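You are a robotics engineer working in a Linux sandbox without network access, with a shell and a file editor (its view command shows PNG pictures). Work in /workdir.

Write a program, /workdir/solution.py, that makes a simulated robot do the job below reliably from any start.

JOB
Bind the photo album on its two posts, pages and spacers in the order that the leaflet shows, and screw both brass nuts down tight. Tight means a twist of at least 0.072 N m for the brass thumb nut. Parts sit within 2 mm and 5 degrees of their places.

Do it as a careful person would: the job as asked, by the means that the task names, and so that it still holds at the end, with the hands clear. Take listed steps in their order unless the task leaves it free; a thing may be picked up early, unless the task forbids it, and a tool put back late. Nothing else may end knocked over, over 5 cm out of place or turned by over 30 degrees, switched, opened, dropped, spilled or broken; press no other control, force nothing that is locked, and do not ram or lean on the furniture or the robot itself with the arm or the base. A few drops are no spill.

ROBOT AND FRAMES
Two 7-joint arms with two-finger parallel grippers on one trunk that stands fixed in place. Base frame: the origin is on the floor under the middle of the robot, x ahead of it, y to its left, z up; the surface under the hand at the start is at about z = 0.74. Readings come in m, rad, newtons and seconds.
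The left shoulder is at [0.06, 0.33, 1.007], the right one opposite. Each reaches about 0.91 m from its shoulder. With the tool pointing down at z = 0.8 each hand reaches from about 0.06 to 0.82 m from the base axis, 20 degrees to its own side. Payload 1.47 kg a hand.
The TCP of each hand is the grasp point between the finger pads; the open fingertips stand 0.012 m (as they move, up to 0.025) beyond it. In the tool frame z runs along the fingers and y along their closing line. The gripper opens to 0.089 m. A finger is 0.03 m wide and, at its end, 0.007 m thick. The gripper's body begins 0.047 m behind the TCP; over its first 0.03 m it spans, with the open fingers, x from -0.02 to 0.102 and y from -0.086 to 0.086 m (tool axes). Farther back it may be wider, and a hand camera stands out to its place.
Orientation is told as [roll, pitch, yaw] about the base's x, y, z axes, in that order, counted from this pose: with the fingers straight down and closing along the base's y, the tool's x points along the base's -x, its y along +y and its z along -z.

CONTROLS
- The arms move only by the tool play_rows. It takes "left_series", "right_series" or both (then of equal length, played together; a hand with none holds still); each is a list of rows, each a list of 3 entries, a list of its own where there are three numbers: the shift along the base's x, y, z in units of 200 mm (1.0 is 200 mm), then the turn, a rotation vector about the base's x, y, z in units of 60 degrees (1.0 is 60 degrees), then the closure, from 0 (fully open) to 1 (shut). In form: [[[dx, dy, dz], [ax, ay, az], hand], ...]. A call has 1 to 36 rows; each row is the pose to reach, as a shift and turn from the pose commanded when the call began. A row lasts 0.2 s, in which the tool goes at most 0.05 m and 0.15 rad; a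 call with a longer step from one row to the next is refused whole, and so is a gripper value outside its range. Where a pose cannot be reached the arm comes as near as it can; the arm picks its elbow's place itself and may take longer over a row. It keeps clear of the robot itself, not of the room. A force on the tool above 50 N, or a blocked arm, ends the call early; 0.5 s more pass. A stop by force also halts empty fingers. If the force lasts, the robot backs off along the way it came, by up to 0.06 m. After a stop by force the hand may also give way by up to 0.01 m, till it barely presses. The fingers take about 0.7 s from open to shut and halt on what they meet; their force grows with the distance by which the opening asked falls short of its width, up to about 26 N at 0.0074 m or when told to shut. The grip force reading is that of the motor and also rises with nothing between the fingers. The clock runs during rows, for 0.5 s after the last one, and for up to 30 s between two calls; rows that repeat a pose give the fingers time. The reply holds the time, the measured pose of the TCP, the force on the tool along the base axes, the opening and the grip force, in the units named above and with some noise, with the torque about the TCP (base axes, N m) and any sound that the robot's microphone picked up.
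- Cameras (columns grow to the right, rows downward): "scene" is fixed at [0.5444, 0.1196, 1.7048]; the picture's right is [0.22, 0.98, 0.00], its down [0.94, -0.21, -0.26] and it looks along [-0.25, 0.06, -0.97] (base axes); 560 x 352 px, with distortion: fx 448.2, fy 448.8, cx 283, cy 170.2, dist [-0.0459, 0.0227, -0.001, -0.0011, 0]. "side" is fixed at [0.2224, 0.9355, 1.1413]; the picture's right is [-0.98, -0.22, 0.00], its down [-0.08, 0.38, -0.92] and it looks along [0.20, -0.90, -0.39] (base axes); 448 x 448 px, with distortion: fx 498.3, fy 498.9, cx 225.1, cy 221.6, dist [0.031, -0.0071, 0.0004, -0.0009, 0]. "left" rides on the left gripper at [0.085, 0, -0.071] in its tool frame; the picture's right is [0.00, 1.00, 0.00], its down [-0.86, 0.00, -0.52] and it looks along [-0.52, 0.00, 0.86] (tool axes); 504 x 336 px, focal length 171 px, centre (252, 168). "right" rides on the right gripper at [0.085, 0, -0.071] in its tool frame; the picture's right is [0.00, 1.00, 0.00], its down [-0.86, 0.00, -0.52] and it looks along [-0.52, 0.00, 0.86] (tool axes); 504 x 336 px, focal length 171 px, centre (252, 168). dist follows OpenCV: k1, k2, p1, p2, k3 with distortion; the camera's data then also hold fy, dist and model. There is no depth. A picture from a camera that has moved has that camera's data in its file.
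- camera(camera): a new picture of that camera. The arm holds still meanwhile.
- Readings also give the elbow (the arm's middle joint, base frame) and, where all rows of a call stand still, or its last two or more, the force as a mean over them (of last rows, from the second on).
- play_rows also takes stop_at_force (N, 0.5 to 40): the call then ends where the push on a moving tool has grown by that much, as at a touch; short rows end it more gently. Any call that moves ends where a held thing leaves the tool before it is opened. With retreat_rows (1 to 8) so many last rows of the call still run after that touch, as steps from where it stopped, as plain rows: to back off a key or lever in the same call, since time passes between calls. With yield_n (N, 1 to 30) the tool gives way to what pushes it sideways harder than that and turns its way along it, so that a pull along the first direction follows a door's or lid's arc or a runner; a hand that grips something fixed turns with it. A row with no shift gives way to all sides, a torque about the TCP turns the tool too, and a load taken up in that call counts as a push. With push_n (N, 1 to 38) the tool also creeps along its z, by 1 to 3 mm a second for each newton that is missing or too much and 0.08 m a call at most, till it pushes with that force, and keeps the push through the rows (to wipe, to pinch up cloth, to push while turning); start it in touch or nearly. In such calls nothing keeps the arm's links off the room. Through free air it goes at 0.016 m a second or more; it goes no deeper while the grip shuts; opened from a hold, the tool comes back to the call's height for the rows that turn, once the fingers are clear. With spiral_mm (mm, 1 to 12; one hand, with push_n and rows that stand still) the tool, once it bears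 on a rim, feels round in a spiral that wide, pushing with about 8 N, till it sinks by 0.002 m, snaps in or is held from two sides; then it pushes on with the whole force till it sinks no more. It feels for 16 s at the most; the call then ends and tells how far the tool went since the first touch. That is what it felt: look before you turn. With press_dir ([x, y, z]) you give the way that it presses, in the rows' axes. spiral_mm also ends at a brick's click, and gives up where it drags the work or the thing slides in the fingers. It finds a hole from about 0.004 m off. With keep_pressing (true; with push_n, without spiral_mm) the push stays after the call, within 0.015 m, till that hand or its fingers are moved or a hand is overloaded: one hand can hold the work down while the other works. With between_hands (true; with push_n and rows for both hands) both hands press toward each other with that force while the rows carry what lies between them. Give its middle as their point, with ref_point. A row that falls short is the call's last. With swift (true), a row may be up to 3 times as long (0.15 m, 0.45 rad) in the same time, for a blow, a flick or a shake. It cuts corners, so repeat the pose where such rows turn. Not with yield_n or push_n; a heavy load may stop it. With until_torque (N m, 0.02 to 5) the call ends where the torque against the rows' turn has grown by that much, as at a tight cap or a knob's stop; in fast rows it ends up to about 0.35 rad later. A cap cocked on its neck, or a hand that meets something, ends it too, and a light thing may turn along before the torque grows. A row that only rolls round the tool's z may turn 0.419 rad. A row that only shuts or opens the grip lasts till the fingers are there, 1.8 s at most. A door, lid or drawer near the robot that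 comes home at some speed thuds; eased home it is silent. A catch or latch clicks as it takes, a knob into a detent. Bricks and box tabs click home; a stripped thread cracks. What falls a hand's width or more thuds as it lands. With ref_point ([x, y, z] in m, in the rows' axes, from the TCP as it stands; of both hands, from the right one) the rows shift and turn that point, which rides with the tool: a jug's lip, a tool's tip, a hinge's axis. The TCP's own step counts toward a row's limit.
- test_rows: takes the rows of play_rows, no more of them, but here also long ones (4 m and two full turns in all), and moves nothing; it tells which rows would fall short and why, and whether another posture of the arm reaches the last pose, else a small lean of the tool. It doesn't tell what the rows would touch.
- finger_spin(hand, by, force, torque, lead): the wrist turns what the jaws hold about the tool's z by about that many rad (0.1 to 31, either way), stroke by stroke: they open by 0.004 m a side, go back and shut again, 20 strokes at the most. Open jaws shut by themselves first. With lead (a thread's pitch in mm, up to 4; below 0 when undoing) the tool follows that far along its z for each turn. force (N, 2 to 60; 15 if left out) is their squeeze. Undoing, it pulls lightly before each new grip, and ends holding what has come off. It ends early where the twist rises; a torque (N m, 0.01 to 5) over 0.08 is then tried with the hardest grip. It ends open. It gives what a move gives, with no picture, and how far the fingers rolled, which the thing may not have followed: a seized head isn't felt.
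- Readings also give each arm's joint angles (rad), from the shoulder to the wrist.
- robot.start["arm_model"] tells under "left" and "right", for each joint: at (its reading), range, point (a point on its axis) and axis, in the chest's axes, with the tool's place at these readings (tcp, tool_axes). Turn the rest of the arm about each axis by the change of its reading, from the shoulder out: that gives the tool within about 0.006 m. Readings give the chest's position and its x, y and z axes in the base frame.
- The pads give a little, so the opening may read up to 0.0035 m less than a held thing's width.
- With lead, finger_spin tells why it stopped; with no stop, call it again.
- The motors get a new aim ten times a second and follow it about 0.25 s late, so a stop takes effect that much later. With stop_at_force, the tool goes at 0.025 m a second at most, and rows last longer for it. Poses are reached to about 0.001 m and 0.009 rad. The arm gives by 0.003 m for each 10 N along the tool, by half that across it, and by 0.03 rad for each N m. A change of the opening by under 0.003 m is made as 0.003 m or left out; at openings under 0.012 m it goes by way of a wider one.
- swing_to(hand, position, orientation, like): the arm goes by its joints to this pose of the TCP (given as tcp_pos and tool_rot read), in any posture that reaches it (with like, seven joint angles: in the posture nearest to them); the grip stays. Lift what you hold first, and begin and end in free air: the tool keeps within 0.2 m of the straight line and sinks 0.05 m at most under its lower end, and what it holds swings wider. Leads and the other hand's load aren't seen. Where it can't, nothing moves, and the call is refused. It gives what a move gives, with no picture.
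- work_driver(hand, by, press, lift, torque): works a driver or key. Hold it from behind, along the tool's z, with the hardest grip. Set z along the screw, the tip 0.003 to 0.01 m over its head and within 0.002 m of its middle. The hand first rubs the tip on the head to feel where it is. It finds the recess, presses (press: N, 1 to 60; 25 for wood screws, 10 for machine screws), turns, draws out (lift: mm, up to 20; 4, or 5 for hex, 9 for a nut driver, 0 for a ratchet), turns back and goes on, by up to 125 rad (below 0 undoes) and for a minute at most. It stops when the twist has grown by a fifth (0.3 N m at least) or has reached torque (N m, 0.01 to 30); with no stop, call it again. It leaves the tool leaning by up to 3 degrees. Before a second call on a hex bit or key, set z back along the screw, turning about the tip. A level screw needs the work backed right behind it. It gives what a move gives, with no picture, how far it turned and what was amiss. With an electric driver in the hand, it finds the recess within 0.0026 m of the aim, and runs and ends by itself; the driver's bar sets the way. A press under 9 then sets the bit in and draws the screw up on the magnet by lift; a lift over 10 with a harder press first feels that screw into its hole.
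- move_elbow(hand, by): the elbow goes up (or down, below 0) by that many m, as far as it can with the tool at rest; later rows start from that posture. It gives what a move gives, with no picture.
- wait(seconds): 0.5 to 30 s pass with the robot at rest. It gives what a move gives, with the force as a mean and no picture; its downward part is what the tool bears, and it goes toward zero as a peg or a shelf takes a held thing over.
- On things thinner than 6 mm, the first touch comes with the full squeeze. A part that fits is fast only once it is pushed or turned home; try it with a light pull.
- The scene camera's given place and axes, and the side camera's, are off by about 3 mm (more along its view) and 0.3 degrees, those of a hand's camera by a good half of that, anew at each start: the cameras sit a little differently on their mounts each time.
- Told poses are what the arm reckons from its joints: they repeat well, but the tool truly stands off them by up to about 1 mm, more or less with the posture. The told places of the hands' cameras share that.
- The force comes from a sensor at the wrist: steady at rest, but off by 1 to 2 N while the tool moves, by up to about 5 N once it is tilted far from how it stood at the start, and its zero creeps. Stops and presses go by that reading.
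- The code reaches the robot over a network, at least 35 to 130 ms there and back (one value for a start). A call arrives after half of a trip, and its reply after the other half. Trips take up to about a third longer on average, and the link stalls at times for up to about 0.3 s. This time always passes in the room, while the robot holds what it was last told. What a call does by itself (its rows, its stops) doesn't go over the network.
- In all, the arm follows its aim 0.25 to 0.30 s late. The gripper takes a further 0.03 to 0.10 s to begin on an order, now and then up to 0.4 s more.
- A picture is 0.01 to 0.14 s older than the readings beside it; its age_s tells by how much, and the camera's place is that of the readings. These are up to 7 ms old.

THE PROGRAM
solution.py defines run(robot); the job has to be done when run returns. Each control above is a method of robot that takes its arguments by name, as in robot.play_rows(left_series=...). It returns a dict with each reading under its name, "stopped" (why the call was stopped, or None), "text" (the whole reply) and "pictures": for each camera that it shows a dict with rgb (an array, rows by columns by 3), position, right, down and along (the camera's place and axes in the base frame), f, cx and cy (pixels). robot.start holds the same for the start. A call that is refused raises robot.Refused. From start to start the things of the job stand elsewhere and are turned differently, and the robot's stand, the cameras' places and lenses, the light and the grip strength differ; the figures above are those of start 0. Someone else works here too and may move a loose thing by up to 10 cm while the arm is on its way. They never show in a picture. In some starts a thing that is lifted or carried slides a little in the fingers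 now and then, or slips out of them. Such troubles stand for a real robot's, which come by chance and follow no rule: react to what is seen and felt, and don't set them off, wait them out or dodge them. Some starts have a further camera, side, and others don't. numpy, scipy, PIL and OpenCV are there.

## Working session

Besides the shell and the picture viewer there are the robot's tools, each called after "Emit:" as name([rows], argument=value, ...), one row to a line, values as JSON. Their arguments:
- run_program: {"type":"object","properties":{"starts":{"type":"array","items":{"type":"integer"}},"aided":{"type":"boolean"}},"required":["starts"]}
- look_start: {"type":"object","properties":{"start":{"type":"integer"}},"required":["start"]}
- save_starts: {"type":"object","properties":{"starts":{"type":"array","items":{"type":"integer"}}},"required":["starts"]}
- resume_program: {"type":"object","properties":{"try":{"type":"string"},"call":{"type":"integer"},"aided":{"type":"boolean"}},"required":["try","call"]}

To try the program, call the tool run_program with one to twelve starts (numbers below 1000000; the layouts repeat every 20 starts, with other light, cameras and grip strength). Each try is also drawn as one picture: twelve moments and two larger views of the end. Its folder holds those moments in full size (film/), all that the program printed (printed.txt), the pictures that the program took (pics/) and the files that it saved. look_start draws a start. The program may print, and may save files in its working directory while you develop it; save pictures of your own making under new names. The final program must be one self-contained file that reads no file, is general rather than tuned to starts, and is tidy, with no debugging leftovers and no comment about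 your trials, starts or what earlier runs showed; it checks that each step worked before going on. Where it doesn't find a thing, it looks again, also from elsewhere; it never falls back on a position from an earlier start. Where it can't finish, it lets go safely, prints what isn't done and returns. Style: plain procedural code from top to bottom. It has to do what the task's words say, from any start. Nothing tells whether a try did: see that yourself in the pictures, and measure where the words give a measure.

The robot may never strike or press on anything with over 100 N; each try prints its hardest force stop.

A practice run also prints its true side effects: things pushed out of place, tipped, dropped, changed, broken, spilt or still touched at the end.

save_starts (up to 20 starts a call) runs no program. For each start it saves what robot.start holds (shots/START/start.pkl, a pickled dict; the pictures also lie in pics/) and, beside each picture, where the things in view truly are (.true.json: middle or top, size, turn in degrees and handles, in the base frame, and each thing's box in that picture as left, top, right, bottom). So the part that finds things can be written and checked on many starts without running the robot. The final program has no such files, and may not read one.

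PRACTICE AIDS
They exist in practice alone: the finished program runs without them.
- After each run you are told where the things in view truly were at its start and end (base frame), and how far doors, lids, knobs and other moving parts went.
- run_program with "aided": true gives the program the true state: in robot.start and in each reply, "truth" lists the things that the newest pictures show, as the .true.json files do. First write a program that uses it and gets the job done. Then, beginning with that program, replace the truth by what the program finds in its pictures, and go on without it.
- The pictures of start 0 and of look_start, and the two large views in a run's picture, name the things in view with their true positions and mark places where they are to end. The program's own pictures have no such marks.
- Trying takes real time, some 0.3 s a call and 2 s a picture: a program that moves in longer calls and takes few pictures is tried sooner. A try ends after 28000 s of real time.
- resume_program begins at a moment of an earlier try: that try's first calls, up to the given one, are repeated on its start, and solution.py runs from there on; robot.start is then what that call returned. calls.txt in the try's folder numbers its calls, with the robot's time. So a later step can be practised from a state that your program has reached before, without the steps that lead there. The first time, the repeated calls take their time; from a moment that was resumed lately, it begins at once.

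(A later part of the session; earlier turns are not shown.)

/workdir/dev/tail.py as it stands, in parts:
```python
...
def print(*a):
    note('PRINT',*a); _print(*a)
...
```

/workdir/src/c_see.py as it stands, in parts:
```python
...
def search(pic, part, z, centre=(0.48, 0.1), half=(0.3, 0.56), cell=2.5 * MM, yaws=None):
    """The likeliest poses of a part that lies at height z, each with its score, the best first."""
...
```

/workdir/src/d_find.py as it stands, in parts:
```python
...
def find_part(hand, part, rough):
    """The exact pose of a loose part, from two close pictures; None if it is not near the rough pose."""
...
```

Emit:
run_program(starts=[20,21,22,23], aided=true)

```text
start 20: the program ran to its end; ended at 769 s after 489 calls; force stops 0; side effects: none; picture: runs/037_start20/film.png
truly, at the start (base frame, m): album back middle [0.398, 0.178, 0.76], turned 65.0 degrees; lake page middle [0.453, 0.33, 0.759], turned -90.0 degrees; spacer strip middle [0.48, 0.025, 0.757], turned -90.0 degrees; poppies page middle [0.317, 0.44, 0.759], turned -90.0 degrees; spacer strip middle [0.425, 0.025, 0.757], turned -90.0 degrees; sunset page middle [0.453, 0.44, 0.759], turned -90.0 degrees; spacer strip middle [0.37, 0.025, 0.757], turned -90.0 degrees; daisies page middle [0.317, 0.33, 0.759], turned -90.0 degrees; album cover middle [0.435, -0.09, 0.756], turned -90.0 degrees; brass thumb nut middle [0.304, -0.053, 0.754], turned -146.0 degrees; brass thumb nut middle [0.484, 0.099, 0.746], turned -150.0 degrees; album page board middle [0.39, 0.385, 0.748], turned -90.0 degrees; album cover board middle [0.39, -0.035, 0.748], turned -90.0 degrees; cardboard base middle [0.411, -0.249, 0.745], turned 81.0 degrees; photo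 album leaflet middle [0.675, 0.189, 0.873], turned -97.0 degrees
truly, at the end (base frame, m): album back middle [0.31, 0.207, 0.76], turned -110.0 degrees; lake page middle [0.453, 0.33, 0.759], turned -90.0 degrees; spacer strip middle [0.45, 0.062, 0.749], turned -87.0 degrees; poppies page middle [0.317, 0.44, 0.759], turned -90.0 degrees; spacer strip middle [0.403, 0.108, 0.746], turned -99.0 degrees; sunset page middle [0.453, 0.44, 0.759], turned -90.0 degrees; spacer strip middle [0.373, 0.025, 0.757], turned -90.0 degrees; daisies page middle [0.317, 0.33, 0.759], turned -90.0 degrees; album cover middle [0.437, -0.09, 0.756], turned -90.0 degrees; brass thumb nut middle [0.306, -0.052, 0.754], turned -147.0 degrees; brass thumb nut middle [0.484, 0.099, 0.746], turned -150.0 degrees; cardboard base middle [0.411, -0.249, 0.745], turned 81.0 degrees; album page board middle [0.39, 0.385, 0.748], turned -90.0 degrees; album cover board middle [0.392, -0.035, 0.748], turned -90.0 degrees; photo album leaflet middle [0.675, 0.189, 0.873], turned -97.0 degrees
the fingers came down on something
the fingers came down on something
the fingers came down on something
the fingers missed what they were to take
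the fingers missed what they were to take
the fingers came down on something
The spacer: the fingers missed what they were to take.
the fingers came down on something
the fingers came down on something
spacer o xRo xRo xRo xRxRo xRRo xRo xRo o
clock 769 cpu 20 pics 70

start 21: the program ran to its end; ended at 341 s after 215 calls; force stops 0; side effects: none; picture: runs/037_start21/film.png
truly, at the start (base frame, m): album back middle [0.465, 0.07, 0.76], turned 167.0 degrees; lake page middle [0.503, 0.23, 0.759], turned -90.0 degrees; spacer strip middle [0.536, -0.077, 0.757], turned -90.0 degrees; poppies page middle [0.367, 0.34, 0.759], turned -90.0 degrees; spacer strip middle [0.481, -0.077, 0.757], turned -90.0 degrees; sunset page middle [0.503, 0.34, 0.759], turned -90.0 degrees; spacer strip middle [0.426, -0.077, 0.757], turned -90.0 degrees; daisies page middle [0.367, 0.23, 0.759], turned -90.0 degrees; album cover middle [0.491, -0.192, 0.756], turned -90.0 degrees; brass thumb nut middle [0.337, -0.158, 0.754], turned 176.0 degrees; brass thumb nut middle [0.372, -0.239, 0.754], turned 34.0 degrees; cardboard base middle [0.426, -0.344, 0.745], turned 91.0 degrees; album page board middle [0.44, 0.285, 0.748], turned -90.0 degrees; album cover board middle [0.446, -0.137, 0.748], turned -90.0 degrees; photo album leaflet middle [0.744, 0.009, 0.873], turned -99.0 degrees
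truly, at the end (base frame, m): album back middle [0.363, 0.108, 0.76], turned -110.0 degrees; lake page middle [0.503, 0.231, 0.759], turned -92.0 degrees; spacer strip middle [0.536, -0.077, 0.757], turned -90.0 degrees; poppies page middle [0.367, 0.34, 0.759], turned -90.0 degrees; spacer strip middle [0.481, -0.077, 0.757], turned -90.0 degrees; sunset page middle [0.502, 0.074, 0.743], turned -90.0 degrees; spacer strip middle [0.426, -0.077, 0.757], turned -90.0 degrees; daisies page middle [0.367, 0.23, 0.759], turned -90.0 degrees; album cover middle [0.491, -0.192, 0.756], turned -90.0 degrees; brass thumb nut middle [0.337, -0.158, 0.754], turned 176.0 degrees; brass thumb nut middle [0.372, -0.239, 0.754], turned 34.0 degrees; cardboard base middle [0.426, -0.344, 0.745], turned 91.0 degrees; album cover board middle [0.446, -0.137, 0.748], turned -90.0 degrees; album page board middle [0.44, 0.285, 0.748], turned -90.0 degrees
stopped in row 5 (left hand): the held thing left the tool; the commanded pose is now the measured one
the fingers came down on something
the fingers missed what they were to take
The orange: the fingers missed what they were to take.
The orange: the fingers missed what they were to take.
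the fingers missed what they were to take
orange o o xRxRRRRx
clock 341 cpu 18 pics 30

start 22: the program ran to its end; ended at 574 s after 381 calls; force stops 0; side effects: none; picture: runs/037_start22/film.png
truly, at the start (base frame, m): album back middle [0.516, 0.128, 0.76], turned 28.0 degrees; lake page middle [0.553, 0.28, 0.759], turned -90.0 degrees; spacer strip middle [0.58, -0.025, 0.757], turned -90.0 degrees; poppies page middle [0.417, 0.39, 0.759], turned -90.0 degrees; spacer strip middle [0.525, -0.025, 0.757], turned -90.0 degrees; sunset page middle [0.553, 0.39, 0.759], turned -90.0 degrees; spacer strip middle [0.47, -0.025, 0.757], turned -90.0 degrees; daisies page middle [0.417, 0.28, 0.759], turned -90.0 degrees; album cover middle [0.535, -0.14, 0.756], turned -90.0 degrees; brass thumb nut middle [0.621, 0.036, 0.754], turned -89.0 degrees; brass thumb nut middle [0.328, -0.087, 0.746], turned 35.0 degrees; cardboard base middle [0.457, -0.292, 0.745], turned 95.0 degrees; album cover board middle [0.49, -0.085, 0.748], turned -90.0 degrees; album page board middle [0.49, 0.335, 0.748], turned -90.0 degrees; photo album leaflet middle [0.817, 0.067, 0.873], turned -106.0 degrees
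truly, at the end (base frame, m): album back middle [0.411, 0.156, 0.76], turned -110.0 degrees; lake page middle [0.469, 0.231, 0.757], turned -98.0 degrees; spacer strip middle [0.58, -0.025, 0.757], turned -90.0 degrees; poppies page middle [0.417, 0.392, 0.759], turned -90.0 degrees; spacer strip middle [0.525, -0.025, 0.757], turned -90.0 degrees; sunset page middle [0.553, 0.392, 0.759], turned -90.0 degrees; spacer strip middle [0.47, -0.025, 0.757], turned -90.0 degrees; daisies page middle [0.417, 0.283, 0.759], turned -91.0 degrees; album cover middle [0.535, -0.14, 0.756], turned -90.0 degrees; brass thumb nut middle [0.621, 0.036, 0.754], turned -89.0 degrees; brass thumb nut middle [0.328, -0.087, 0.746], turned 35.0 degrees; cardboard base middle [0.457, -0.292, 0.745], turned 95.0 degrees; album page board middle [0.49, 0.336, 0.748], turned -90.0 degrees; album cover board middle [0.49, -0.085, 0.748], turned -90.0 degrees
the fingers missed what they were to take
The blue: the fingers missed what they were to take.
the fingers came down on something
the fingers came down on something
the fingers came down on something
the fingers came down on something
blue o xRRo xRo xRo xRo xRo o o o
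clock 574 cpu 36 pics 57

start 23: the program ran to its end; ended at 823 s after 525 calls; force stops 0; side effects: none; picture: runs/037_start23/film.png
truly, at the start (base frame, m): album back middle [0.415, 0.168, 0.76], turned -61.0 degrees; lake page middle [0.453, 0.33, 0.759], turned -90.0 degrees; spacer strip middle [0.494, 0.028, 0.757], turned -88.0 degrees; poppies page middle [0.317, 0.44, 0.759], turned -90.0 degrees; spacer strip middle [0.439, 0.025, 0.757], turned -88.0 degrees; sunset page middle [0.453, 0.44, 0.759], turned -90.0 degrees; spacer strip middle [0.384, 0.023, 0.757], turned -88.0 degrees; daisies page middle [0.317, 0.33, 0.759], turned -90.0 degrees; album cover middle [0.454, -0.089, 0.756], turned -88.0 degrees; brass thumb nut middle [0.299, -0.132, 0.754], turned -87.0 degrees; brass thumb nut middle [0.346, -0.123, 0.754], turned 176.0 degrees; photo album leaflet middle [0.713, 0.217, 0.873], turned -87.0 degrees; album page board middle [0.39, 0.385, 0.748], turned -90.0 degrees; cardboard base middle [0.39, -0.239, 0.745], turned 90.0 degrees; album cover board middle [0.407, -0.036, 0.748], turned -88.0 degrees
truly, at the end (base frame, m): album back middle [0.311, 0.209, 0.76], turned -110.0 degrees; lake page middle [0.453, 0.33, 0.759], turned -90.0 degrees; spacer strip middle [0.339, 0.182, 0.756], turned -84.0 degrees; poppies page middle [0.317, 0.44, 0.759], turned -90.0 degrees; spacer strip middle [0.432, 0.061, 0.749], turned 177.0 degrees; sunset page middle [0.453, 0.44, 0.759], turned -90.0 degrees; spacer strip middle [0.41, 0.042, 0.755], turned -15.0 degrees; daisies page middle [0.317, 0.33, 0.759], turned -90.0 degrees; album cover middle [0.458, -0.088, 0.756], turned -87.0 degrees; brass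 thumb nut middle [0.305, -0.131, 0.754], turned -87.0 degrees; brass thumb nut middle [0.352, -0.122, 0.754], turned 176.0 degrees; cardboard base middle [0.39, -0.239, 0.745], turned 90.0 degrees; album page board middle [0.39, 0.385, 0.748], turned -90.0 degrees; album cover board middle [0.414, -0.035, 0.748], turned -88.0 degrees; photo album leaflet middle [0.713, 0.217, 0.873], turned -87.0 degrees
the fingers came down on something
the fingers came down on something
the fingers came down on something
the fingers came down on something
the fingers came down on something
the fingers missed what they were to take
The spacer: the fingers missed what they were to take.
The spacer: the fingers missed what they were to take.
The spacer: the fingers missed what they were to take.
The spacer: the fingers missed what they were to take.
the fingers came down on something
The spacer: the fingers missed what they were to take.
The spacer: the fingers missed what they were to take.
The spacer: the fingers missed what they were to take.
The spacer: the fingers missed what they were to take.
the fingers came down on something
spacer o xRo xRo xRxRRo xRo xRRRRxRRRRx
clock 823 cpu 22 pics 71
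```

```bash
cd /workdir; grep -nE "find_part \[|floors|grasp|TRIAL|PRINT" runs/037_start21/log.txt | grep -v "move<grasp" | sed -E 's/STOP:stopped in row [0-9]+ \(left hand\)://' | cut -c1-250 | sed -n 12,75p
```

```text
80:# find_part ['left', 'orange'] -> [459.0, 200.0, 761.1] yaw -10.7 lean 0.3 | true [458.0, 199.1, 764.0] yaw -11.0 lean 0.0 tilt 0
84:56 t82.3 play_rows move<lower<grasp<pick_part {'stop_at_force': 3.0} L p[447.1, 202.4, 781.1] r[-0.005, 0.0, 2.955] F[0.2, -0.1, 1.1] T[0.02, 0.05, 0.0] w66.0 g0.1 j3=0.04 j7=0.15  the force on the tool changed by as much as was asked; the command
86:58 t84.8 play_rows set_gap<grasp<pick_part  L p[447.2, 202.5, 783.5] r[-0.005, 0.0, 2.955] F[0.4, 0.0, 0.0] T[0.0, 0.05, -0.01] w58.7 g0.1 j3=0.04 j7=0.15 E[0.0, 0.2, -0.2]
87:59 t86.2 play_rows set_gap<grasp<pick_part  L p[447.2, 202.5, 783.7] r[-0.004, 0.0, 2.955] F[0.2, -0.1, 0.0] T[0.0, 0.04, 0.0] w53.9 g22.7 j3=0.04 j7=0.15 E[0.0, 0.2, 0.0]
88:# grasp ['left'] -> None
91:# TRIAL 1 o
94:# PRINT stopped in row 5 (left hand): the held thing left the tool; the commanded pose is now the measured one
103:# find_part ['left', 'orange'] -> [491.8, 268.6, 749.3] yaw -0.9 lean 0.8 | true [493.0, 269.9, 760.0] yaw 1.0 lean 0.0 tilt 19
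107:71 t100.8 play_rows move<lower<grasp<pick_part {'stop_at_force': 3.0} L p[480.0, 269.3, 781.3] r[0.004, 0.0, 3.128] F[0.1, 0.4, 1.0] T[-0.03, 0.04, 0.0] w65.6 g0.3 j3=-0.04 j7=0.11  the force on the tool changed by as much as was asked; the comma
108:# grasp ['left'] FAILED the fingers came down on something
109:# PRINT the fingers came down on something
118:# find_part ['left', 'orange'] -> [492.7, 268.7, 749.3] yaw 0.7 lean 0.5 | true [493.0, 269.9, 760.0] yaw 1.0 lean 0.0 tilt 19
129:# floors [760.8 747.5]
132:89 t127.8 play_rows move<lower<grasp<lay_clear<lay_clear<locate_clear {'stop_at_force': 3.0} L p[447.8, 272.1, 774.2] r[0.183, 0.004, -3.129] F[0.3, 0.6, 0.5] T[-0.07, 0.06, -0.01] w65.6 g0.1 j3=0.02 j7=-0.24  the force on the tool changed by as 
134:91 t130.3 play_rows set_gap<grasp<lay_clear<lay_clear<locate_clear  L p[447.6, 272.1, 776.8] r[0.183, 0.004, -3.129] F[0.1, 0.4, -0.2] T[-0.05, 0.02, 0.0] w58.7 g0.0 j3=0.02 j7=-0.24 E[0.0, -0.0, -0.1]
135:92 t132.2 play_rows set_gap<grasp<lay_clear<lay_clear<locate_clear  L p[448.0, 271.8, 777.8] r[0.19, 0.003, -3.131] F[-0.3, -1.4, 2.8] T[-0.13, 0.08, -0.01] w53.9 g16.8 j3=0.02 j7=-0.25 E[0.4, -0.3, 0.9]
136:# grasp ['left'] -> None
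149:# find_part ['left', 'orange'] -> [554.8, 76.2, 740.1] yaw 0.6 lean 0.1 | true [554.0, 75.0, 743.0] yaw -0.0 lean 0.0 tilt 0
153:105 t154.6 play_rows move<lower<grasp<pick_part {'stop_at_force': 3.0} L p[543.0, 75.8, 760.0] r[0.0, -0.001, -3.135] F[0.3, 0.3, 0.4] T[-0.01, 0.05, 0.02] w66.0 g0.5 j3=0.12 j7=0.56  the force on the tool changed by as much as was asked; the com
155:107 t157.1 play_rows set_gap<grasp<pick_part  L p[542.7, 76.1, 762.3] r[0.0, -0.001, -3.135] F[0.7, 0.1, 0.0] T[-0.01, 0.09, -0.01] w58.7 g0.1 j3=0.12 j7=0.56 E[-0.1, 0.0, -0.2]
156:108 t158.7 play_rows set_gap<grasp<pick_part  L p[543.6, 75.3, 765.0] r[0.002, 0.007, -3.134] F[0.1, 1.1, 4.2] T[0.0, 0.02, 0.0] w51.9 g18.7 j3=0.12 j7=0.56 E[0.8, -0.8, 2.5]
157:# grasp ['left'] FAILED the fingers missed what they were to take
158:# PRINT the fingers missed what they were to take
167:# find_part ['left', 'orange'] -> [555.4, 76.6, 740.0] yaw 0.8 lean 0.1 | true [555.0, 75.0, 743.0] yaw -0.0 lean 0.0 tilt 0
178:# floors [739.5 739.5]
181:126 t190.9 play_rows move<lower<grasp<lay_clear<lay_clear<locate_clear {'stop_at_force': 3.0} L p[510.4, 75.8, 759.8] r[-0.002, 0.001, -3.13] F[0.6, 0.6, 0.2] T[-0.05, 0.09, -0.01] w66.0 g0.0 j3=0.13 j7=0.60  the force on the tool changed by as m
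183:128 t193.4 play_rows set_gap<grasp<lay_clear<lay_clear<locate_clear  L p[510.4, 75.8, 762.4] r[-0.002, 0.001, -3.13] F[0.5, 0.1, -0.2] T[-0.01, 0.06, -0.01] w58.7 g0.1 j3=0.13 j7=0.60 E[0.0, -0.1, -0.1]
184:129 t195.1 play_rows set_gap<grasp<lay_clear<lay_clear<locate_clear  L p[510.9, 75.2, 764.6] r[0.0, 0.003, -3.13] F[-0.3, 1.5, 6.8] T[-0.03, 0.42, -0.08] w51.9 g18.7 j3=0.13 j7=0.60 E[0.5, -0.7, 2.1]
185:# grasp ['left'] FAILED the fingers missed what they were to take
186:# PRINT The orange: the fingers missed what they were to take.
195:# find_part ['left', 'orange'] -> [555.8, 76.6, 740.3] yaw 0.8 lean 0.2 | true [555.0, 75.9, 743.0] yaw 1.0 lean 0.0 tilt 0
206:# floors [739.6 739.6]
209:147 t227.0 play_rows move<lower<grasp<lay_clear<lay_clear<locate_clear {'stop_at_force': 3.0} L p[543.9, 75.8, 760.0] r[0.002, -0.002, -3.128] F[0.6, 0.0, 0.5] T[0.03, 0.1, 0.01] w66.0 g0.1 j3=0.13 j7=0.57  the force on the tool changed by as muc
211:149 t229.5 play_rows set_gap<grasp<lay_clear<lay_clear<locate_clear  L p[543.6, 76.0, 762.3] r[0.003, -0.002, -3.13] F[0.8, 0.0, -0.1] T[0.01, 0.1, -0.01] w58.7 g0.0 j3=0.13 j7=0.56 E[-0.1, -0.3, -0.3]
212:150 t230.9 play_rows set_gap<grasp<lay_clear<lay_clear<locate_clear  L p[544.5, 76.3, 764.2] r[0.01, 0.003, -3.129] F[1.0, 0.8, 3.4] T[-0.11, 0.13, -0.02] w53.9 g21.3 j3=0.13 j7=0.56 E[0.8, 0.0, 1.6]
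213:# grasp ['left'] -> None
226:# find_part ['left', 'orange'] -> [554.4, 73.9, 740.7] yaw -0.1 lean 0.2 | true [554.0, 73.0, 743.0] yaw -0.0 lean 0.0 tilt 0
237:# floors [739.6 739.7]
240:172 t271.1 play_rows move<lower<grasp<lay_clear<lay_clear<locate_clear {'stop_at_force': 3.0} L p[469.2, 73.6, 759.8] r[0.0, 0.0, 3.14] F[0.5, 0.2, 0.2] T[-0.01, 0.07, 0.0] w66.0 g0.3 j3=0.16 j7=0.64  the force on the tool changed by as much as w
242:174 t273.6 play_rows set_gap<grasp<lay_clear<lay_clear<locate_clear  L p[469.0, 73.9, 762.3] r[0.0, 0.0, 3.14] F[0.7, 0.2, -0.1] T[-0.03, 0.1, -0.01] w58.7 g0.0 j3=0.16 j7=0.64 E[-0.2, -0.1, -0.1]
243:175 t275.3 play_rows set_gap<grasp<lay_clear<lay_clear<locate_clear  L p[469.5, 73.4, 764.8] r[0.002, 0.001, 3.14] F[0.6, 1.0, 5.6] T[0.02, 0.21, -0.02] w51.9 g18.0 j3=0.16 j7=0.64 E[0.3, -0.6, 2.4]
244:# grasp ['left'] FAILED the fingers missed what they were to take
245:# PRINT The orange: the fingers missed what they were to take.
254:# find_part ['left', 'orange'] -> [554.5, 73.7, 740.2] yaw -0.3 lean 0.2 | true [554.0, 72.1, 743.0] yaw -1.0 lean 0.0 tilt 0
265:# floors [739.5 739.7]
268:193 t307.5 play_rows move<lower<grasp<lay_clear<lay_clear<locate_clear {'stop_at_force': 3.0} L p[510.1, 73.9, 759.9] r[-0.005, 0.0, 3.138] F[0.9, 0.2, -0.1] T[-0.02, 0.11, 0.0] w66.0 g0.1 j3=0.15 j7=0.60  the force on the tool changed by as much
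270:195 t310.1 play_rows set_gap<grasp<lay_clear<lay_clear<locate_clear  L p[510.2, 73.6, 762.3] r[-0.007, 0.0, 3.138] F[0.6, 0.1, -0.4] T[-0.02, 0.08, 0.0] w58.7 g0.1 j3=0.15 j7=0.60 E[0.5, -0.2, -0.2]
271:196 t311.5 play_rows set_gap<grasp<lay_clear<lay_clear<locate_clear  L p[509.8, 73.4, 764.3] r[-0.008, 0.001, 3.138] F[1.4, -0.9, 2.3] T[0.04, 0.11, -0.01] w53.9 g21.0 j3=0.15 j7=0.61 E[0.1, -0.4, 1.8]
272:# grasp ['left'] -> None
284:# find_part ['left', 'orange'] -> [553.5, 75.3, 740.1] yaw -0.3 lean 0.2 | true [553.0, 74.0, 743.0] yaw -0.0 lean 0.0 tilt 0
288:208 t329.4 play_rows move<lower<grasp<pick_part {'stop_at_force': 3.0} L p[541.3, 74.9, 759.8] r[0.0, 0.0, 3.134] F[0.7, 0.1, -0.1] T[-0.02, 0.08, 0.0] w66.0 g0.0 j3=0.14 j7=0.56  the force on the tool changed by as much as was asked; the command
290:210 t331.8 play_rows set_gap<grasp<pick_part  L p[541.3, 75.1, 762.2] r[0.0, 0.0, 3.134] F[0.9, 0.0, -0.3] T[-0.01, 0.12, 0.0] w58.7 g0.0 j3=0.14 j7=0.56 E[-0.1, -0.2, -0.2]
291:211 t333.3 play_rows set_gap<grasp<pick_part  L p[542.2, 74.4, 765.0] r[0.003, 0.007, 3.133] F[-0.2, -0.1, 5.4] T[0.05, 0.12, 0.0] w51.9 g18.1 j3=0.14 j7=0.56 E[0.8, -0.9, 2.6]
292:# grasp ['left'] FAILED the fingers missed what they were to take
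293:# PRINT the fingers missed what they were to take
296:# TRIAL 2 xRxRRRRx
297:# PRINT orange o o xRxRRRRx
```

```bash
cd /workdir; sed -n 212,219p runs/037_start21/log.txt | cut -c1-220; echo; for s in 22 20; do grep -E "floors|set_gap<grasp|TRIAL|PRINT|lower<grasp" runs/037_start$s/log.txt | grep -v "w58\.\|w59\.\|w25\.\|w24\." | sed -E 's/STOP:.*//; s/play_rows //; s/<lay_clear<locate_clear//; s/\{.*\}//' | cut -c1-170 | sed -n 3,45p; echo; done
```

```text
150 t230.9 play_rows set_gap<grasp<lay_clear<lay_clear<locate_clear  L p[544.5, 76.3, 764.2] r[0.01, 0.003, -3.129] F[1.0, 0.8, 3.4] T[-0.11, 0.13, -0.02] w53.9 g21.3 j3=0.13 j7=0.56 E[0.8, 0.0, 1.6]
# grasp ['left'] -> None
151 t233.4 play_rows move<rise<carry<lay_clear<lay_clear<locate_clear  L p[543.8, 76.2, 833.0] r[0.007, 0.002, -3.128] F[0.8, 0.1, -0.5] T[-0.01, 0.11, -0.01] w53.9 g21.3 j3=0.15 j7=0.55 E[0.1, -0.1, 0.0]
152 t234.4 play_rows move<carry<lay_clear<lay_clear<locate_clear  L p[542.6, 74.4, 832.7] r[-0.002, 0.001, -3.138] F[0.8, 0.1, -0.2] T[-0.01, 0.1, 0.0] w53.9 g21.4 j3=0.14 j7=0.55 E[0.2, -0.4, -0.3]
153 t236.2 play_rows move<carry<lay_clear<lay_clear<locate_clear  L p[542.4, 74.9, 784.6] r[-0.002, 0.002, -3.136] F[0.4, 0.0, 0.1] T[0.0, 0.05, 0.0] w53.9 g21.9 j3=0.13 j7=0.56 E[0.0, 0.1, -0.4]
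154 t239.0 play_rows move<lower<put_down<lay_clear<lay_clear<locate_clear {'stop_at_force': 3.0} L p[542.3, 74.6, 764.5] r[-0.002, 0.002, -3.136] F[0.8, 0.1, 0.2] T[-0.04, 0.09, -0.01] w53.9 g21.7 j3=0.13 j7=0.57 STOP:st
155 t240.5 play_rows set_gap<let_go<put_down<lay_clear<lay_clear<locate_clear  L p[542.4, 74.5, 764.5] r[-0.002, 0.002, -3.138] F[0.8, 0.2, 0.1] T[-0.02, 0.13, -0.01] w64.5 g0.0 j3=0.13 j7=0.57 E[0.0, -0.3, 0.0]
156 t242.5 play_rows move<rise<let_go<put_down<lay_clear<lay_clear  L p[542.6, 74.3, 825.3] r[-0.002, 0.004, -3.138] F[0.6, 0.0, 0.0] T[-0.02, 0.07, -0.01] w64.5 g0.1 j3=0.14 j7=0.55 E[0.2, -0.5, 0.3]

21 t31.8 set_gap<grasp<move_album<place_album<set_out  L p[494.0, 169.4, 778.7] r[-0.002, -0.004, -1.089] F[0.1, -0.3, -0.2] T[0.04, 0.01, 0.01] w40.9 g27.7 j3=-0.38 j7=2
40 t59.9 move<lower<grasp<pick_part  L p[592.8, 279.7, 773.2] r[-0.001, -0.002, 3.142] F[0.2, -0.3, -0.2] T[0.05, 0.02, -0.01] w65.7 g0.2 j3=-0.00 j7=0.10 E[0.5, -0.1, 0.
42 t62.7 set_gap<grasp<pick_part  L p[592.7, 279.6, 773.4] r[-0.003, -0.002, 3.142] F[-0.1, -0.3, -0.2] T[0.04, -0.02, -0.01] w56.1 g27.5 j3=-0.00 j7=0.10 E[0.2, -0.1, 0.
# TRIAL 0 o
56 t81.5 move<lower<grasp<pick_part  L p[496.7, 223.4, 767.6] r[0.0, 0.0, 2.957] F[-1.0, -0.3, 1.5] T[0.08, 0.01, 0.02] w66.0 g0.3 j3=0.07 j7=0.08 E[-0.2, -0.4, 1.3]
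59 t85.6 set_gap<grasp<pick_part  L p[498.2, 223.6, 772.8] r[0.005, 0.002, 2.955] F[-1.1, 0.1, 5.9] T[-0.11, 0.12, -0.01] w46.5 g6.2 j3=0.07 j7=0.07 E[1.1, -0.1, 2.3]
# PRINT the fingers missed what they were to take
# floors [740.3 757.8]
77 t115.4 move<lower<grasp<lay_clear  L p[464.1, 222.3, 769.3] r[-0.239, 0.003, 2.911] F[-0.2, -0.1, -0.2] T[0.05, -0.05, -0.01] w66.0 g0.4 j3=0.06 j7=0.51 
80 t119.8 set_gap<grasp<lay_clear  L p[465.9, 221.4, 779.0] r[-0.223, 0.002, 2.914] F[-4.9, 1.4, 16.2] T[-0.27, 0.31, 0.19] w49.6 g16.6 j3=0.07 j7=0.47 E[2.1, -0.9, 7.3]
# PRINT The blue: the fingers missed what they were to take.
# floors [739.5 747.2]
98 t150.8 move<lower<grasp<lay_clear  L p[497.3, 213.8, 764.0] r[-0.105, 0.0, 2.925] F[-0.4, -0.3, 0.6] T[0.05, -0.03, 0.0] w65.7 g0.2 j3=0.04 j7=0.26 
101 t155.2 set_gap<grasp<lay_clear  L p[498.2, 213.5, 769.2] r[-0.105, 0.002, 2.925] F[-1.1, 0.6, 5.8] T[-0.07, 0.02, -0.06] w53.6 g16.1 j3=0.04 j7=0.26 E[0.6, -0.5, 2.6]
114 t176.3 move<lower<grasp<pick_part  L p[591.1, 122.9, 759.6] r[0.002, 0.0, 3.11] F[-0.6, -0.5, 2.1] T[0.13, -0.02, 0.02] w65.7 g0.0 j3=0.08 j7=0.38 E[0.2, 0.1, 1.3]
117 t180.1 set_gap<grasp<pick_part  L p[591.8, 122.5, 764.8] r[0.002, 0.003, 3.101] F[-1.4, 0.4, 4.9] T[0.11, -0.17, 0.01] w52.1 g15.8 j3=0.08 j7=0.38 E[0.9, -0.3, 2.4]
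# TRIAL 1 xRRo
131 t200.3 move<lower<grasp<pick_part  L p[556.6, 249.2, 775.7] r[0.002, 0.0, 3.115] F[-0.3, -0.3, 0.4] T[0.04, -0.02, 0.0] w66.0 g0.0 j3=0.04 j7=0.15 
# PRINT the fingers came down on something
# floors [747.4 755.4]
149 t228.5 move<lower<grasp<lay_clear  L p[523.4, 247.1, 771.6] r[-0.11, 0.0, 3.112] F[-0.4, 0.5, 0.2] T[-0.06, -0.02, -0.02] w66.0 g0.0 j3=0.02 j7=0.35 
152 t232.8 set_gap<grasp<lay_clear  L p[523.8, 247.2, 774.5] r[-0.114, 0.0, 3.112] F[-0.6, -0.2, -0.2] T[0.0, -0.08, -0.01] w56.1 g27.0 j3=0.02 j7=0.35 E[0.2, -0.1, 0.3]
165 t254.1 move<lower<grasp<pick_part  L p[590.9, 123.3, 759.8] r[0.0, 0.0, 3.14] F[-0.3, 0.1, 0.2] T[-0.01, -0.05, 0.0] w65.7 g0.1 j3=0.10 j7=0.43 
168 t257.9 set_gap<grasp<pick_part  L p[591.8, 123.2, 764.7] r[0.0, 0.001, 3.142] F[-1.4, 0.8, 5.1] T[0.03, -0.16, 0.02] w52.1 g18.4 j3=0.10 j7=0.43 E[1.1, -0.3, 2.4]
# TRIAL 2 xRo
182 t276.6 move<lower<grasp<pick_part  L p[539.5, 251.9, 775.5] r[0.0, 0.0, 3.063] F[-0.8, 0.0, 0.6] T[0.0, -0.05, 0.02] w66.0 g0.0 j3=0.07 j7=0.11 
# PRINT the fingers came down on something
# floors [747.3 755.4]
200 t304.3 move<lower<grasp<lay_clear  L p[505.7, 252.6, 771.6] r[-0.11, -0.003, 3.077] F[-1.0, 0.2, 0.8] T[-0.01, -0.07, -0.02] w66.0 g0.0 j3=0.05 j7=0.33 
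203 t308.1 set_gap<grasp<lay_clear  L p[506.0, 252.7, 774.6] r[-0.112, -0.002, 3.077] F[-0.3, -0.1, 0.2] T[0.02, -0.06, -0.01] w56.1 g27.8 j3=0.05 j7=0.33 E[0.1, 0.1, 0.4
216 t329.4 move<lower<grasp<pick_part  L p[590.8, 123.2, 759.6] r[0.0, -0.002, -3.14] F[-0.2, 0.1, 0.9] T[-0.03, -0.04, 0.0] w65.7 g0.0 j3=0.12 j7=0.44 
219 t333.2 set_gap<grasp<pick_part  L p[591.4, 122.5, 764.0] r[-0.004, 0.002, -3.14] F[-0.7, -0.4, 4.3] T[0.05, -0.04, -0.03] w54.2 g23.2 j3=0.12 j7=0.45 E[1.0, -0.6, 1.8
# TRIAL 3 xRo
233 t352.4 move<lower<grasp<pick_part  L p[529.8, 238.5, 775.4] r[-0.002, 0.0, 3.131] F[-0.7, 0.2, 1.0] T[-0.03, -0.03, 0.01] w66.3 g0.1 j3=0.09 j7=0.23 
# PRINT the fingers came down on something
# floors [739.7 747.3]
251 t382.3 move<lower<grasp<lay_clear  L p[496.5, 236.6, 764.0] r[-0.103, 0.0, -3.14] F[-0.1, 0.2, 0.4] T[-0.04, -0.03, -0.01] w65.7 g0.4 j3=0.08 j7=0.43 
254 t386.7 set_gap<grasp<lay_clear  L p[496.7, 236.0, 766.9] r[-0.101, 0.0, -3.14] F[0.1, -2.5, 0.1] T[-0.02, -0.03, 0.04] w56.1 g27.1 j3=0.08 j7=0.43 E[0.3, -0.7, 0.3]
267 t408.9 move<lower<grasp<pick_part  L p[589.2, 123.5, 759.6] r[0.0, 0.0, 3.136] F[0.0, 0.1, 0.4] T[-0.03, -0.01, 0.01] w65.7 g0.2 j3=0.14 j7=0.45 
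270 t412.7 set_gap<grasp<pick_part  L p[590.0, 123.5, 764.7] r[0.0, 0.0, 3.138] F[-1.7, 1.0, 5.5] T[-0.01, -0.08, 0.01] w52.1 g18.6 j3=0.14 j7=0.45 E[0.7, 0.2, 2.5]
# TRIAL 4 xRo
284 t431.3 move<lower<grasp<pick_part  L p[523.3, 225.7, 775.7] r[0.002, 0.004, 3.009] F[-0.4, -0.2, 0.8] T[0.01, -0.03, 0.0] w66.0 g0.1 j3=0.13 j7=0.14 
# PRINT the fingers came down on something

21 t32.6 set_gap<grasp<move_album<place_album<set_out  L p[354.2, 197.5, 778.7] r[-0.001, 0.003, -0.428] F[0.2, 0.1, 0.3] T[-0.01, 0.01, -0.01] w40.8 g16.7 j3=1.00 j7=2.9
41 t62.5 move<lower<grasp<pick_part  L p[479.6, 25.2, 774.7] r[0.0, -0.001, -3.138] F[0.1, 0.2, 0.3] T[-0.02, 0.0, -0.01] w66.0 g0.1 j3=0.00 j7=0.63 E[-0.0, -0.3, 0.2]
43 t65.4 set_gap<grasp<pick_part  L p[479.6, 25.3, 774.7] r[0.0, -0.001, -3.138] F[0.0, 0.1, 0.3] T[-0.02, -0.01, -0.01] w56.0 g21.8 j3=0.00 j7=0.63 E[-0.0, -0.1, 0.1]
# TRIAL 0 o
57 t82.2 move<lower<grasp<pick_part  L p[419.6, 79.7, 778.6] r[0.002, 0.0, 2.986] F[0.0, 0.3, 0.4] T[-0.04, -0.02, -0.01] w66.0 g0.0 j3=0.03 j7=0.46 
# PRINT the fingers came down on something
# floors [747.5 747.4]
75 t113.8 move<lower<grasp<lay_clear  L p[418.9, 80.1, 772.6] r[0.0, -0.001, -1.742] F[0.1, 0.3, 0.6] T[-0.05, 0.0, -0.01] w31.5 g0.0 j3=-0.03 j7=1.99 
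78 t117.8 set_gap<grasp<lay_clear  L p[418.8, 80.0, 773.6] r[0.0, -0.001, -1.742] F[-0.1, 0.3, 0.1] T[-0.04, -0.02, -0.01] w22.0 g20.6 j3=-0.03 j7=1.99 E[0.2, -0.0, -0.0]
91 t139.9 move<lower<grasp<pick_part  L p[454.7, 174.7, 759.5] r[0.0, 0.002, -3.138] F[-0.1, 0.2, 0.4] T[-0.04, -0.04, -0.01] w66.0 g0.1 j3=-0.10 j7=0.34 
94 t143.9 set_gap<grasp<pick_part  L p[454.8, 174.2, 762.4] r[0.0, 0.004, -3.138] F[-0.2, 0.2, 0.1] T[-0.04, -0.04, -0.01] w56.0 g22.2 j3=-0.10 j7=0.34 E[0.2, -0.4, 0.1]
# TRIAL 1 xRo
108 t161.6 move<lower<grasp<pick_part  L p[434.3, 68.4, 778.6] r[0.002, -0.002, 3.11] F[0.0, 0.6, 1.1] T[-0.05, 0.01, -0.01] w66.5 g0.0 j3=0.02 j7=0.58 
# PRINT the fingers came down on something
# floors [747.5 747.5]
126 t193.2 move<lower<grasp<lay_clear  L p[433.7, 68.7, 772.7] r[0.0, 0.005, -1.613] F[-0.2, 0.5, 0.6] T[-0.03, -0.01, 0.0] w32.5 g0.1 j3=-0.09 j7=2.11 
129 t197.2 set_gap<grasp<lay_clear  L p[433.6, 68.7, 773.7] r[0.0, 0.005, -1.613] F[0.0, 0.4, 0.2] T[-0.06, -0.02, 0.0] w22.0 g21.9 j3=-0.09 j7=2.11 E[-0.4, 0.0, -0.0]
142 t219.5 move<lower<grasp<pick_part  L p[454.3, 175.2, 759.7] r[0.0, 0.0, -3.127] F[-0.2, 0.0, 0.7] T[-0.02, 0.01, 0.01] w66.0 g0.1 j3=-0.14 j7=0.33 
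145 t223.5 set_gap<grasp<pick_part  L p[454.7, 175.3, 762.2] r[0.0, 0.002, -3.127] F[0.0, 0.1, 0.1] T[-0.03, -0.01, -0.01] w56.0 g22.0 j3=-0.14 j7=0.33 E[0.6, 0.1, -0.1]
# TRIAL 2 xRo
159 t241.3 move<lower<grasp<pick_part  L p[431.0, 65.1, 778.7] r[-0.002, 0.002, 3.018] F[-0.1, 0.4, 0.8] T[0.0, 0.01, -0.02] w66.0 g0.1 j3=-0.02 j7=0.49 
# PRINT the fingers came down on something
# floors [747.5 747.6]
177 t272.7 move<lower<grasp<lay_clear  L p[431.3, 65.1, 772.7] r[-0.005, 0.0, -1.686] F[-0.3, 0.1, 0.5] T[-0.01, -0.02, 0.0] w31.5 g0.0 j3=-0.11 j7=2.03 
180 t276.6 set_gap<grasp<lay_clear  L p[431.5, 65.2, 773.8] r[-0.005, 0.0, -1.686] F[-0.1, 0.0, -0.1] T[0.0, -0.02, 0.0] w22.0 g20.4 j3=-0.11 j7=2.03 E[0.6, 0.1, 0.1]
193 t298.9 move<lower<grasp<pick_part  L p[455.2, 175.7, 759.9] r[0.0, 0.0, -3.124] F[0.0, 0.2, 0.4] T[-0.01, -0.03, -0.02] w66.0 g0.1 j3=-0.17 j7=0.32 
196 t303.0 set_gap<grasp<pick_part  L p[454.8, 175.8, 762.1] r[0.002, 0.0, -3.124] F[-0.1, 0.1, 0.3] T[-0.03, -0.02, -0.01] w56.0 g20.8 j3=-0.17 j7=0.32 E[0.2, -0.1, -0.3
# TRIAL 3 xRo
210 t321.5 move<lower<grasp<pick_part  L p[447.0, 58.4, 772.7] r[0.002, 0.007, -3.088] F[0.6, 0.5, 1.2] T[-0.08, -0.03, 0.01] w66.5 g0.3 j3=-0.05 j7=0.65 
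213 t325.5 set_gap<grasp<pick_part  L p[447.5, 57.8, 776.2] r[0.009, 0.001, -3.089] F[0.2, -0.2, 2.7] T[-0.1, -0.02, -0.02] w48.8 g0.4 j3=-0.04 j7=0.64 E[0.7, -0.5, 1.1]
# PRINT the fingers missed what they were to take
# floors [747.1 747.6]
231 t357.0 move<lower<grasp<lay_clear  L p[447.1, 63.0, 772.7] r[-0.01, 0.0, 1.629] F[-0.1, 0.1, 0.4] T[-0.02, -0.01, 0.0] w31.5 g0.1 j3=0.14 j7=-0.84 
234 t360.8 set_gap<grasp<lay_clear  L p[447.1, 63.0, 774.7] r[-0.012, 0.0, 1.629] F[0.4, 0.2, 2.4] T[0.01, -0.03, 0.0] w22.5 g21.8 j3=0.14 j7=-0.84 E[0.2, 0.3, 1.0]
249 t383.9 move<lower<grasp<pick_part  L p[451.6, 135.8, 762.8] r[0.0, -0.002, 3.056] F[-0.2, 0.4, 0.5] T[-0.05, -0.02, -0.01] w65.5 g0.0 j3=0.14 j7=0.43 
252 t387.9 set_gap<grasp<pick_part  L p[452.0, 135.8, 766.1] r[0.0, 0.0, 3.056] F[0.2, 0.2, 1.2] T[0.0, -0.03, 0.0] w47.5 g0.3 j3=0.14 j7=0.43 E[0.1, -0.2, 0.5]
# PRINT the fingers missed what they were to take
# floors [739.6 739.6]
270 t421.7 move<lower<grasp<lay_clear  L p[452.0, 136.3, 765.1] r[-0.003, 0.005, -1.655] F[-0.5, 0.2, 0.7] T[-0.02, -0.03, -0.01] w31.5 g0.1 j3=0.05 j7=1.97 
273 t425.6 set_gap<grasp<lay_clear  L p[452.5, 136.2, 766.2] r[-0.002, 0.003, -1.655] F[-0.2, 0.0, 1.3] T[-0.02, -0.05, -0.01] w22.0 g19.9 j3=0.05 j7=1.97 E[0.5, 0.0, 0.1
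286 t447.7 move<lower<grasp<pick_part  L p[454.1, 174.3, 759.9] r[-0.003, 0.003, -3.133] F[-0.7, 0.3, 1.1] T[-0.03, -0.06, -0.01] w65.5 g0.0 j3=0.01 j7=0.40 
289 t451.6 set_gap<grasp<pick_part  L p[454.2, 174.1, 762.9] r[-0.003, 0.003, -3.133] F[-0.4, -0.1, 0.5] T[0.03, -0.05, 0.0] w56.0 g22.0 j3=0.01 j7=0.40 E[0.3, -0.2, 0.2]
# TRIAL 4 xRxRo
```

```bash
cd /workdir; grep -E "floors|set_gap<grasp|TRIAL|PRINT|find_part \[|lower<put_down" runs/037_start23/log.txt | grep -v "w58\.\|w59\.\|w25\.\|w24\." | sed -E 's/STOP:.*//; s/play_rows //; s/<lay_clear<locate_clear//; s/\{.*\}//; s/ j3=.* j7=[-0-9.]*//; s/find_part \[.left., .spacer.\]//; s/T\[[^]]*\]//' | cut -c1-170 | sed -n 22,95p; python3 - <<'EOF'
import re,subprocess
L=open('/workdir/runs/037_start23/log.txt').read().split('\n')
print([int(m.group(1)) for l in L for m in [re.search(r'look<find_part.*PIC(\d+)',l)] if m])
L=open('/workdir/runs/037_start20/log.txt').read().split('\n')
print([(int(m.group(1)) if m else l) for l in L for m in [re.search(r'look<find_part.*PIC(\d+)',l)] if m or 'TRIAL' in l])
EOF
```

```text
#  -> [463.2, 176.5, 739.8] yaw 1.9 lean 0.3 | true [463.0, 176.0, 741.0] yaw 2.0 lean 0.0 tilt 0
141 t211.0 set_gap<grasp<pick_part  L p[463.5, 176.2, 762.5] r[0.003, 0.005, -3.107] F[-0.1, -0.5, 0.1]  w56.0 g27.5 E[0.3, -0.2, -0.1]
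# TRIAL 2 xRo
#  -> [367.5, 127.9, 740.6] yaw -5.9 lean 0.1 | true [367.0, 128.0, 741.0] yaw -6.0 lean 0.0 tilt 0
# PRINT the fingers came down on something
#  -> [367.3, 127.8, 740.0] yaw -6.0 lean 0.0 | true [367.0, 128.0, 741.0] yaw -6.0 lean 0.0 tilt 0
# floors [739.7 739.6]
176 t266.6 set_gap<grasp<lay_clear  L p[366.9, 127.6, 766.1] r[0.005, 0.0, -1.674] F[0.3, 0.0, 0.6]  w22.0 g23.8 E[-0.3, -0.2, 0.1]
180 t274.9 move<lower<put_down<lay_clear  L p[463.4, 176.6, 766.0] r[-0.002, 0.0, -1.546] F[0.2, -0.1, 0.0]  w22.0 g23.3 
#  -> None
#  -> [494.4, 27.8, 756.1] yaw 2.3 lean 0.7 | true [494.0, 28.0, 757.0] yaw 2.0 lean 0.0 tilt 0
# PRINT the fingers came down on something
#  -> [494.4, 27.8, 755.8] yaw 2.1 lean 0.4 | true [494.0, 28.0, 757.0] yaw 2.0 lean 0.0 tilt 0
# floors [754.  747.7]
214 t330.0 set_gap<grasp<lay_clear  L p[496.8, 27.2, 777.9] r[0.167, -0.002, 1.608] F[-2.5, -1.2, 0.5]  w19.3 g13.5 E[-1.9, -0.8, 0.6]
#  -> None
#  -> [497.2, 24.7, 756.3] yaw 16.3 lean 0.5 | true [497.0, 25.0, 757.0] yaw 17.0 lean 0.0 tilt 180
# floors [747.6 752.5]
244 t377.1 set_gap<grasp<lay_clear  L p[488.1, 44.6, 779.4] r[-0.131, 0.004, 1.859] F[0.1, -0.3, 0.6]  w22.0 g24.4 E[0.2, -0.3, 0.4]
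248 t385.6 move<lower<put_down<lay_clear  L p[462.7, 198.2, 765.5] r[0.002, 0.004, 1.588] F[0.1, 0.0, 0.5]  w22.0 g24.7 E[0.3, -0.4, 0.3]
#  -> [462.8, 176.2, 740.5] yaw 0.4 lean 0.2 | true [462.0, 176.0, 741.0] yaw -0.0 lean 0.0 tilt 180
260 t404.2 set_gap<grasp<pick_part  L p[463.6, 176.5, 762.6] r[0.0, -0.003, -3.14] F[0.4, -0.2, 0.2]  w56.0 g27.4 E[0.5, 0.2, 0.0]
# TRIAL 3 xRxRRo
#  -> [370.3, 100.6, 744.8] yaw -11.1 lean 1.3 | true [370.0, 101.0, 747.0] yaw -8.0 lean 0.0 tilt 169
# PRINT the fingers came down on something
#  -> [370.2, 100.8, 744.7] yaw -10.9 lean 1.2 | true [370.0, 101.0, 747.0] yaw -8.0 lean 0.0 tilt 169
# floors [747.8 739.6]
295 t458.0 set_gap<grasp<lay_clear  L p[364.4, 101.9, 770.2] r[0.211, 0.002, -1.763] F[-1.6, 3.2, 2.2]  w22.0 g24.8 E[-0.4, 0.1, 0.4]
299 t466.1 move<lower<put_down<lay_clear  L p[462.6, 176.0, 769.7] r[0.004, 0.002, -1.552] F[0.0, 0.0, -0.1]  w22.0 g25.1 
#  -> [463.1, 178.0, 740.3] yaw 1.0 lean 0.0 | true [463.0, 178.0, 741.0] yaw 1.0 lean 0.0 tilt 180
311 t484.1 set_gap<grasp<pick_part  L p[463.4, 178.2, 762.9] r[-0.002, -0.002, -3.121] F[0.1, -0.2, 0.5]  w56.0 g26.6 E[0.3, 0.1, 0.2]
# TRIAL 4 xRo
#  -> None
#  -> [432.3, 63.2, 748.9] yaw -90.7 lean 0.2 | true [432.0, 63.0, 749.0] yaw -90.0 lean 0.0 tilt 0
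334 t514.9 set_gap<grasp<pick_part  L p[432.3, 63.5, 776.2] r[0.005, 0.002, 1.557] F[0.3, 0.0, 0.9]  w48.1 g0.0 E[-0.2, 0.4, -0.2]
# PRINT the fingers missed what they were to take
#  -> [433.1, 64.2, 748.6] yaw 89.3 lean 0.1 | true [433.0, 63.0, 749.0] yaw -90.0 lean 0.0 tilt 0
# floors [755.6 747.6]
356 t553.2 set_gap<grasp<lay_clear  L p[433.7, 69.2, 777.7] r[0.217, 0.0, 3.129] F[0.5, -0.3, 0.2]  w13.7 g0.0 E[0.5, -0.3, -0.3]
# PRINT The spacer: the fingers missed what they were to take.
#  -> [433.1, 63.3, 748.6] yaw 89.2 lean 0.4 | true [433.0, 62.0, 749.0] yaw -91.0 lean 0.0 tilt 0
# floors [758.6 748.8]
377 t588.0 set_gap<grasp<lay_clear  L p[411.6, 70.3, 778.8] r[0.258, -0.002, 3.124] F[1.1, -0.1, 0.1]  w14.4 g0.0 E[0.4, 0.3, -0.0]
# PRINT The spacer: the fingers missed what they were to take.
#  -> [433.1, 63.5, 749.0] yaw 89.2 lean 0.3 | true [433.0, 62.0, 749.0] yaw -91.0 lean 0.0 tilt 0
# floors [755.7 747.7]
398 t623.2 set_gap<grasp<lay_clear  L p[454.9, 68.6, 777.7] r[0.208, 0.0, 3.126] F[0.8, 0.0, 0.2]  w14.4 g0.0 E[-0.3, 0.1, -0.0]
# PRINT The spacer: the fingers missed what they were to take.
#  -> [433.2, 62.7, 748.4] yaw 89.2 lean 0.4 | true [433.0, 62.0, 749.0] yaw -91.0 lean 0.0 tilt 0
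# floors [747.6 756.4]
419 t655.8 set_gap<grasp<lay_clear  L p[437.3, 62.7, 776.6] r[-0.119, 0.0, -1.585] F[0.6, 0.7, 3.2]  w48.1 g0.5 E[1.2, -0.0, 1.7]
# PRINT The spacer: the fingers missed what they were to take.
#  -> [431.8, 63.0, 749.2] yaw 89.3 lean 0.3 | true [432.0, 62.0, 749.0] yaw -91.0 lean 0.0 tilt 0
# PRINT the fingers came down on something
#  -> [433.0, 63.9, 748.7] yaw 87.0 lean 0.3 | true [433.0, 63.0, 749.0] yaw -93.0 lean 0.0 tilt 0
# floors [755.4 747.7]
449 t700.6 set_gap<grasp<lay_clear  L p[433.4, 68.9, 777.6] r[0.206, 0.005, 3.093] F[0.9, 0.0, 0.6]  w13.7 g0.0 E[0.2, -0.1, -0.1]
# PRINT The spacer: the fingers missed what they were to take.
#  -> [432.9, 62.9, 748.8] yaw 87.4 lean 0.3 | true [433.0, 62.0, 749.0] yaw -92.0 lean 0.0 tilt 0
# floors [758.7 748.7]
470 t735.5 set_gap<grasp<lay_clear  L p[411.8, 70.5, 778.6] r[0.269, -0.002, 3.092] F[0.8, -0.1, 0.2]  w14.0 g0.1 E[0.5, 0.1, -0.1]
# PRINT The spacer: the fingers missed what they were to take.
#  -> [432.9, 62.7, 748.4] yaw 87.4 lean 0.6 | true [433.0, 62.0, 749.0] yaw -92.0 lean 0.0 tilt 0
# floors [755.6 747.7]
491 t770.6 set_gap<grasp<lay_clear  L p[454.9, 66.6, 777.8] r[0.208, 0.0, 3.094] F[0.5, 0.4, 0.4]  w14.0 g0.0 E[-0.2, -0.4, 0.2]
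# PRINT The spacer: the fingers missed what they were to take.
#  -> [432.8, 61.9, 748.8] yaw 86.5 lean 0.1 | true [432.0, 61.0, 749.0] yaw -93.0 lean 0.0 tilt 0
# floors [747.7 755.6]
512 t803.4 set_gap<grasp<lay_clear  L p[436.7, 61.6, 776.8] r[-0.105, -0.003, -1.634] F[1.0, 0.6, 3.2]  w48.1 g1.1 E[1.4, -0.2, 2.3]
# PRINT The spacer: the fingers missed what they were to take.
#  -> [432.7, 61.5, 748.6] yaw 86.8 lean 0.3 | true [432.0, 61.0, 749.0] yaw -93.0 lean 0.0 tilt 0
# PRINT the fingers came down on something
# TRIAL 5 xRRRRxRRRRx
# PRINT spacer o xRo xRo xRxRRo xRo xRRRRxRRRRx
[4, 8, 11, 13, 15, 18, 20, 22, 25, 27, 30, 32, 36, 38, 41, 43, 45, 50, 52, 54, 56, 58, 60, 62, 64, 66, 68, 70]
[5, 9, '# TRIAL 0 o', 12, 14, 16, '# TRIAL 1 xRo', 19, 21, 23, '# TRIAL 2 xRo', 26, 28, 30, '# TRIAL 3 xRo', 33, 35, 38, 40, 42, '# TRIAL 4 xRxRo', 45, 47, 49, 51, '# TRIAL 5 xRRo', 54, 56, 58, '# TRIAL 6 xRo', 61, 63, 65, '# TRIAL 7 xRo', 68, '# TRIAL 8 o']
```

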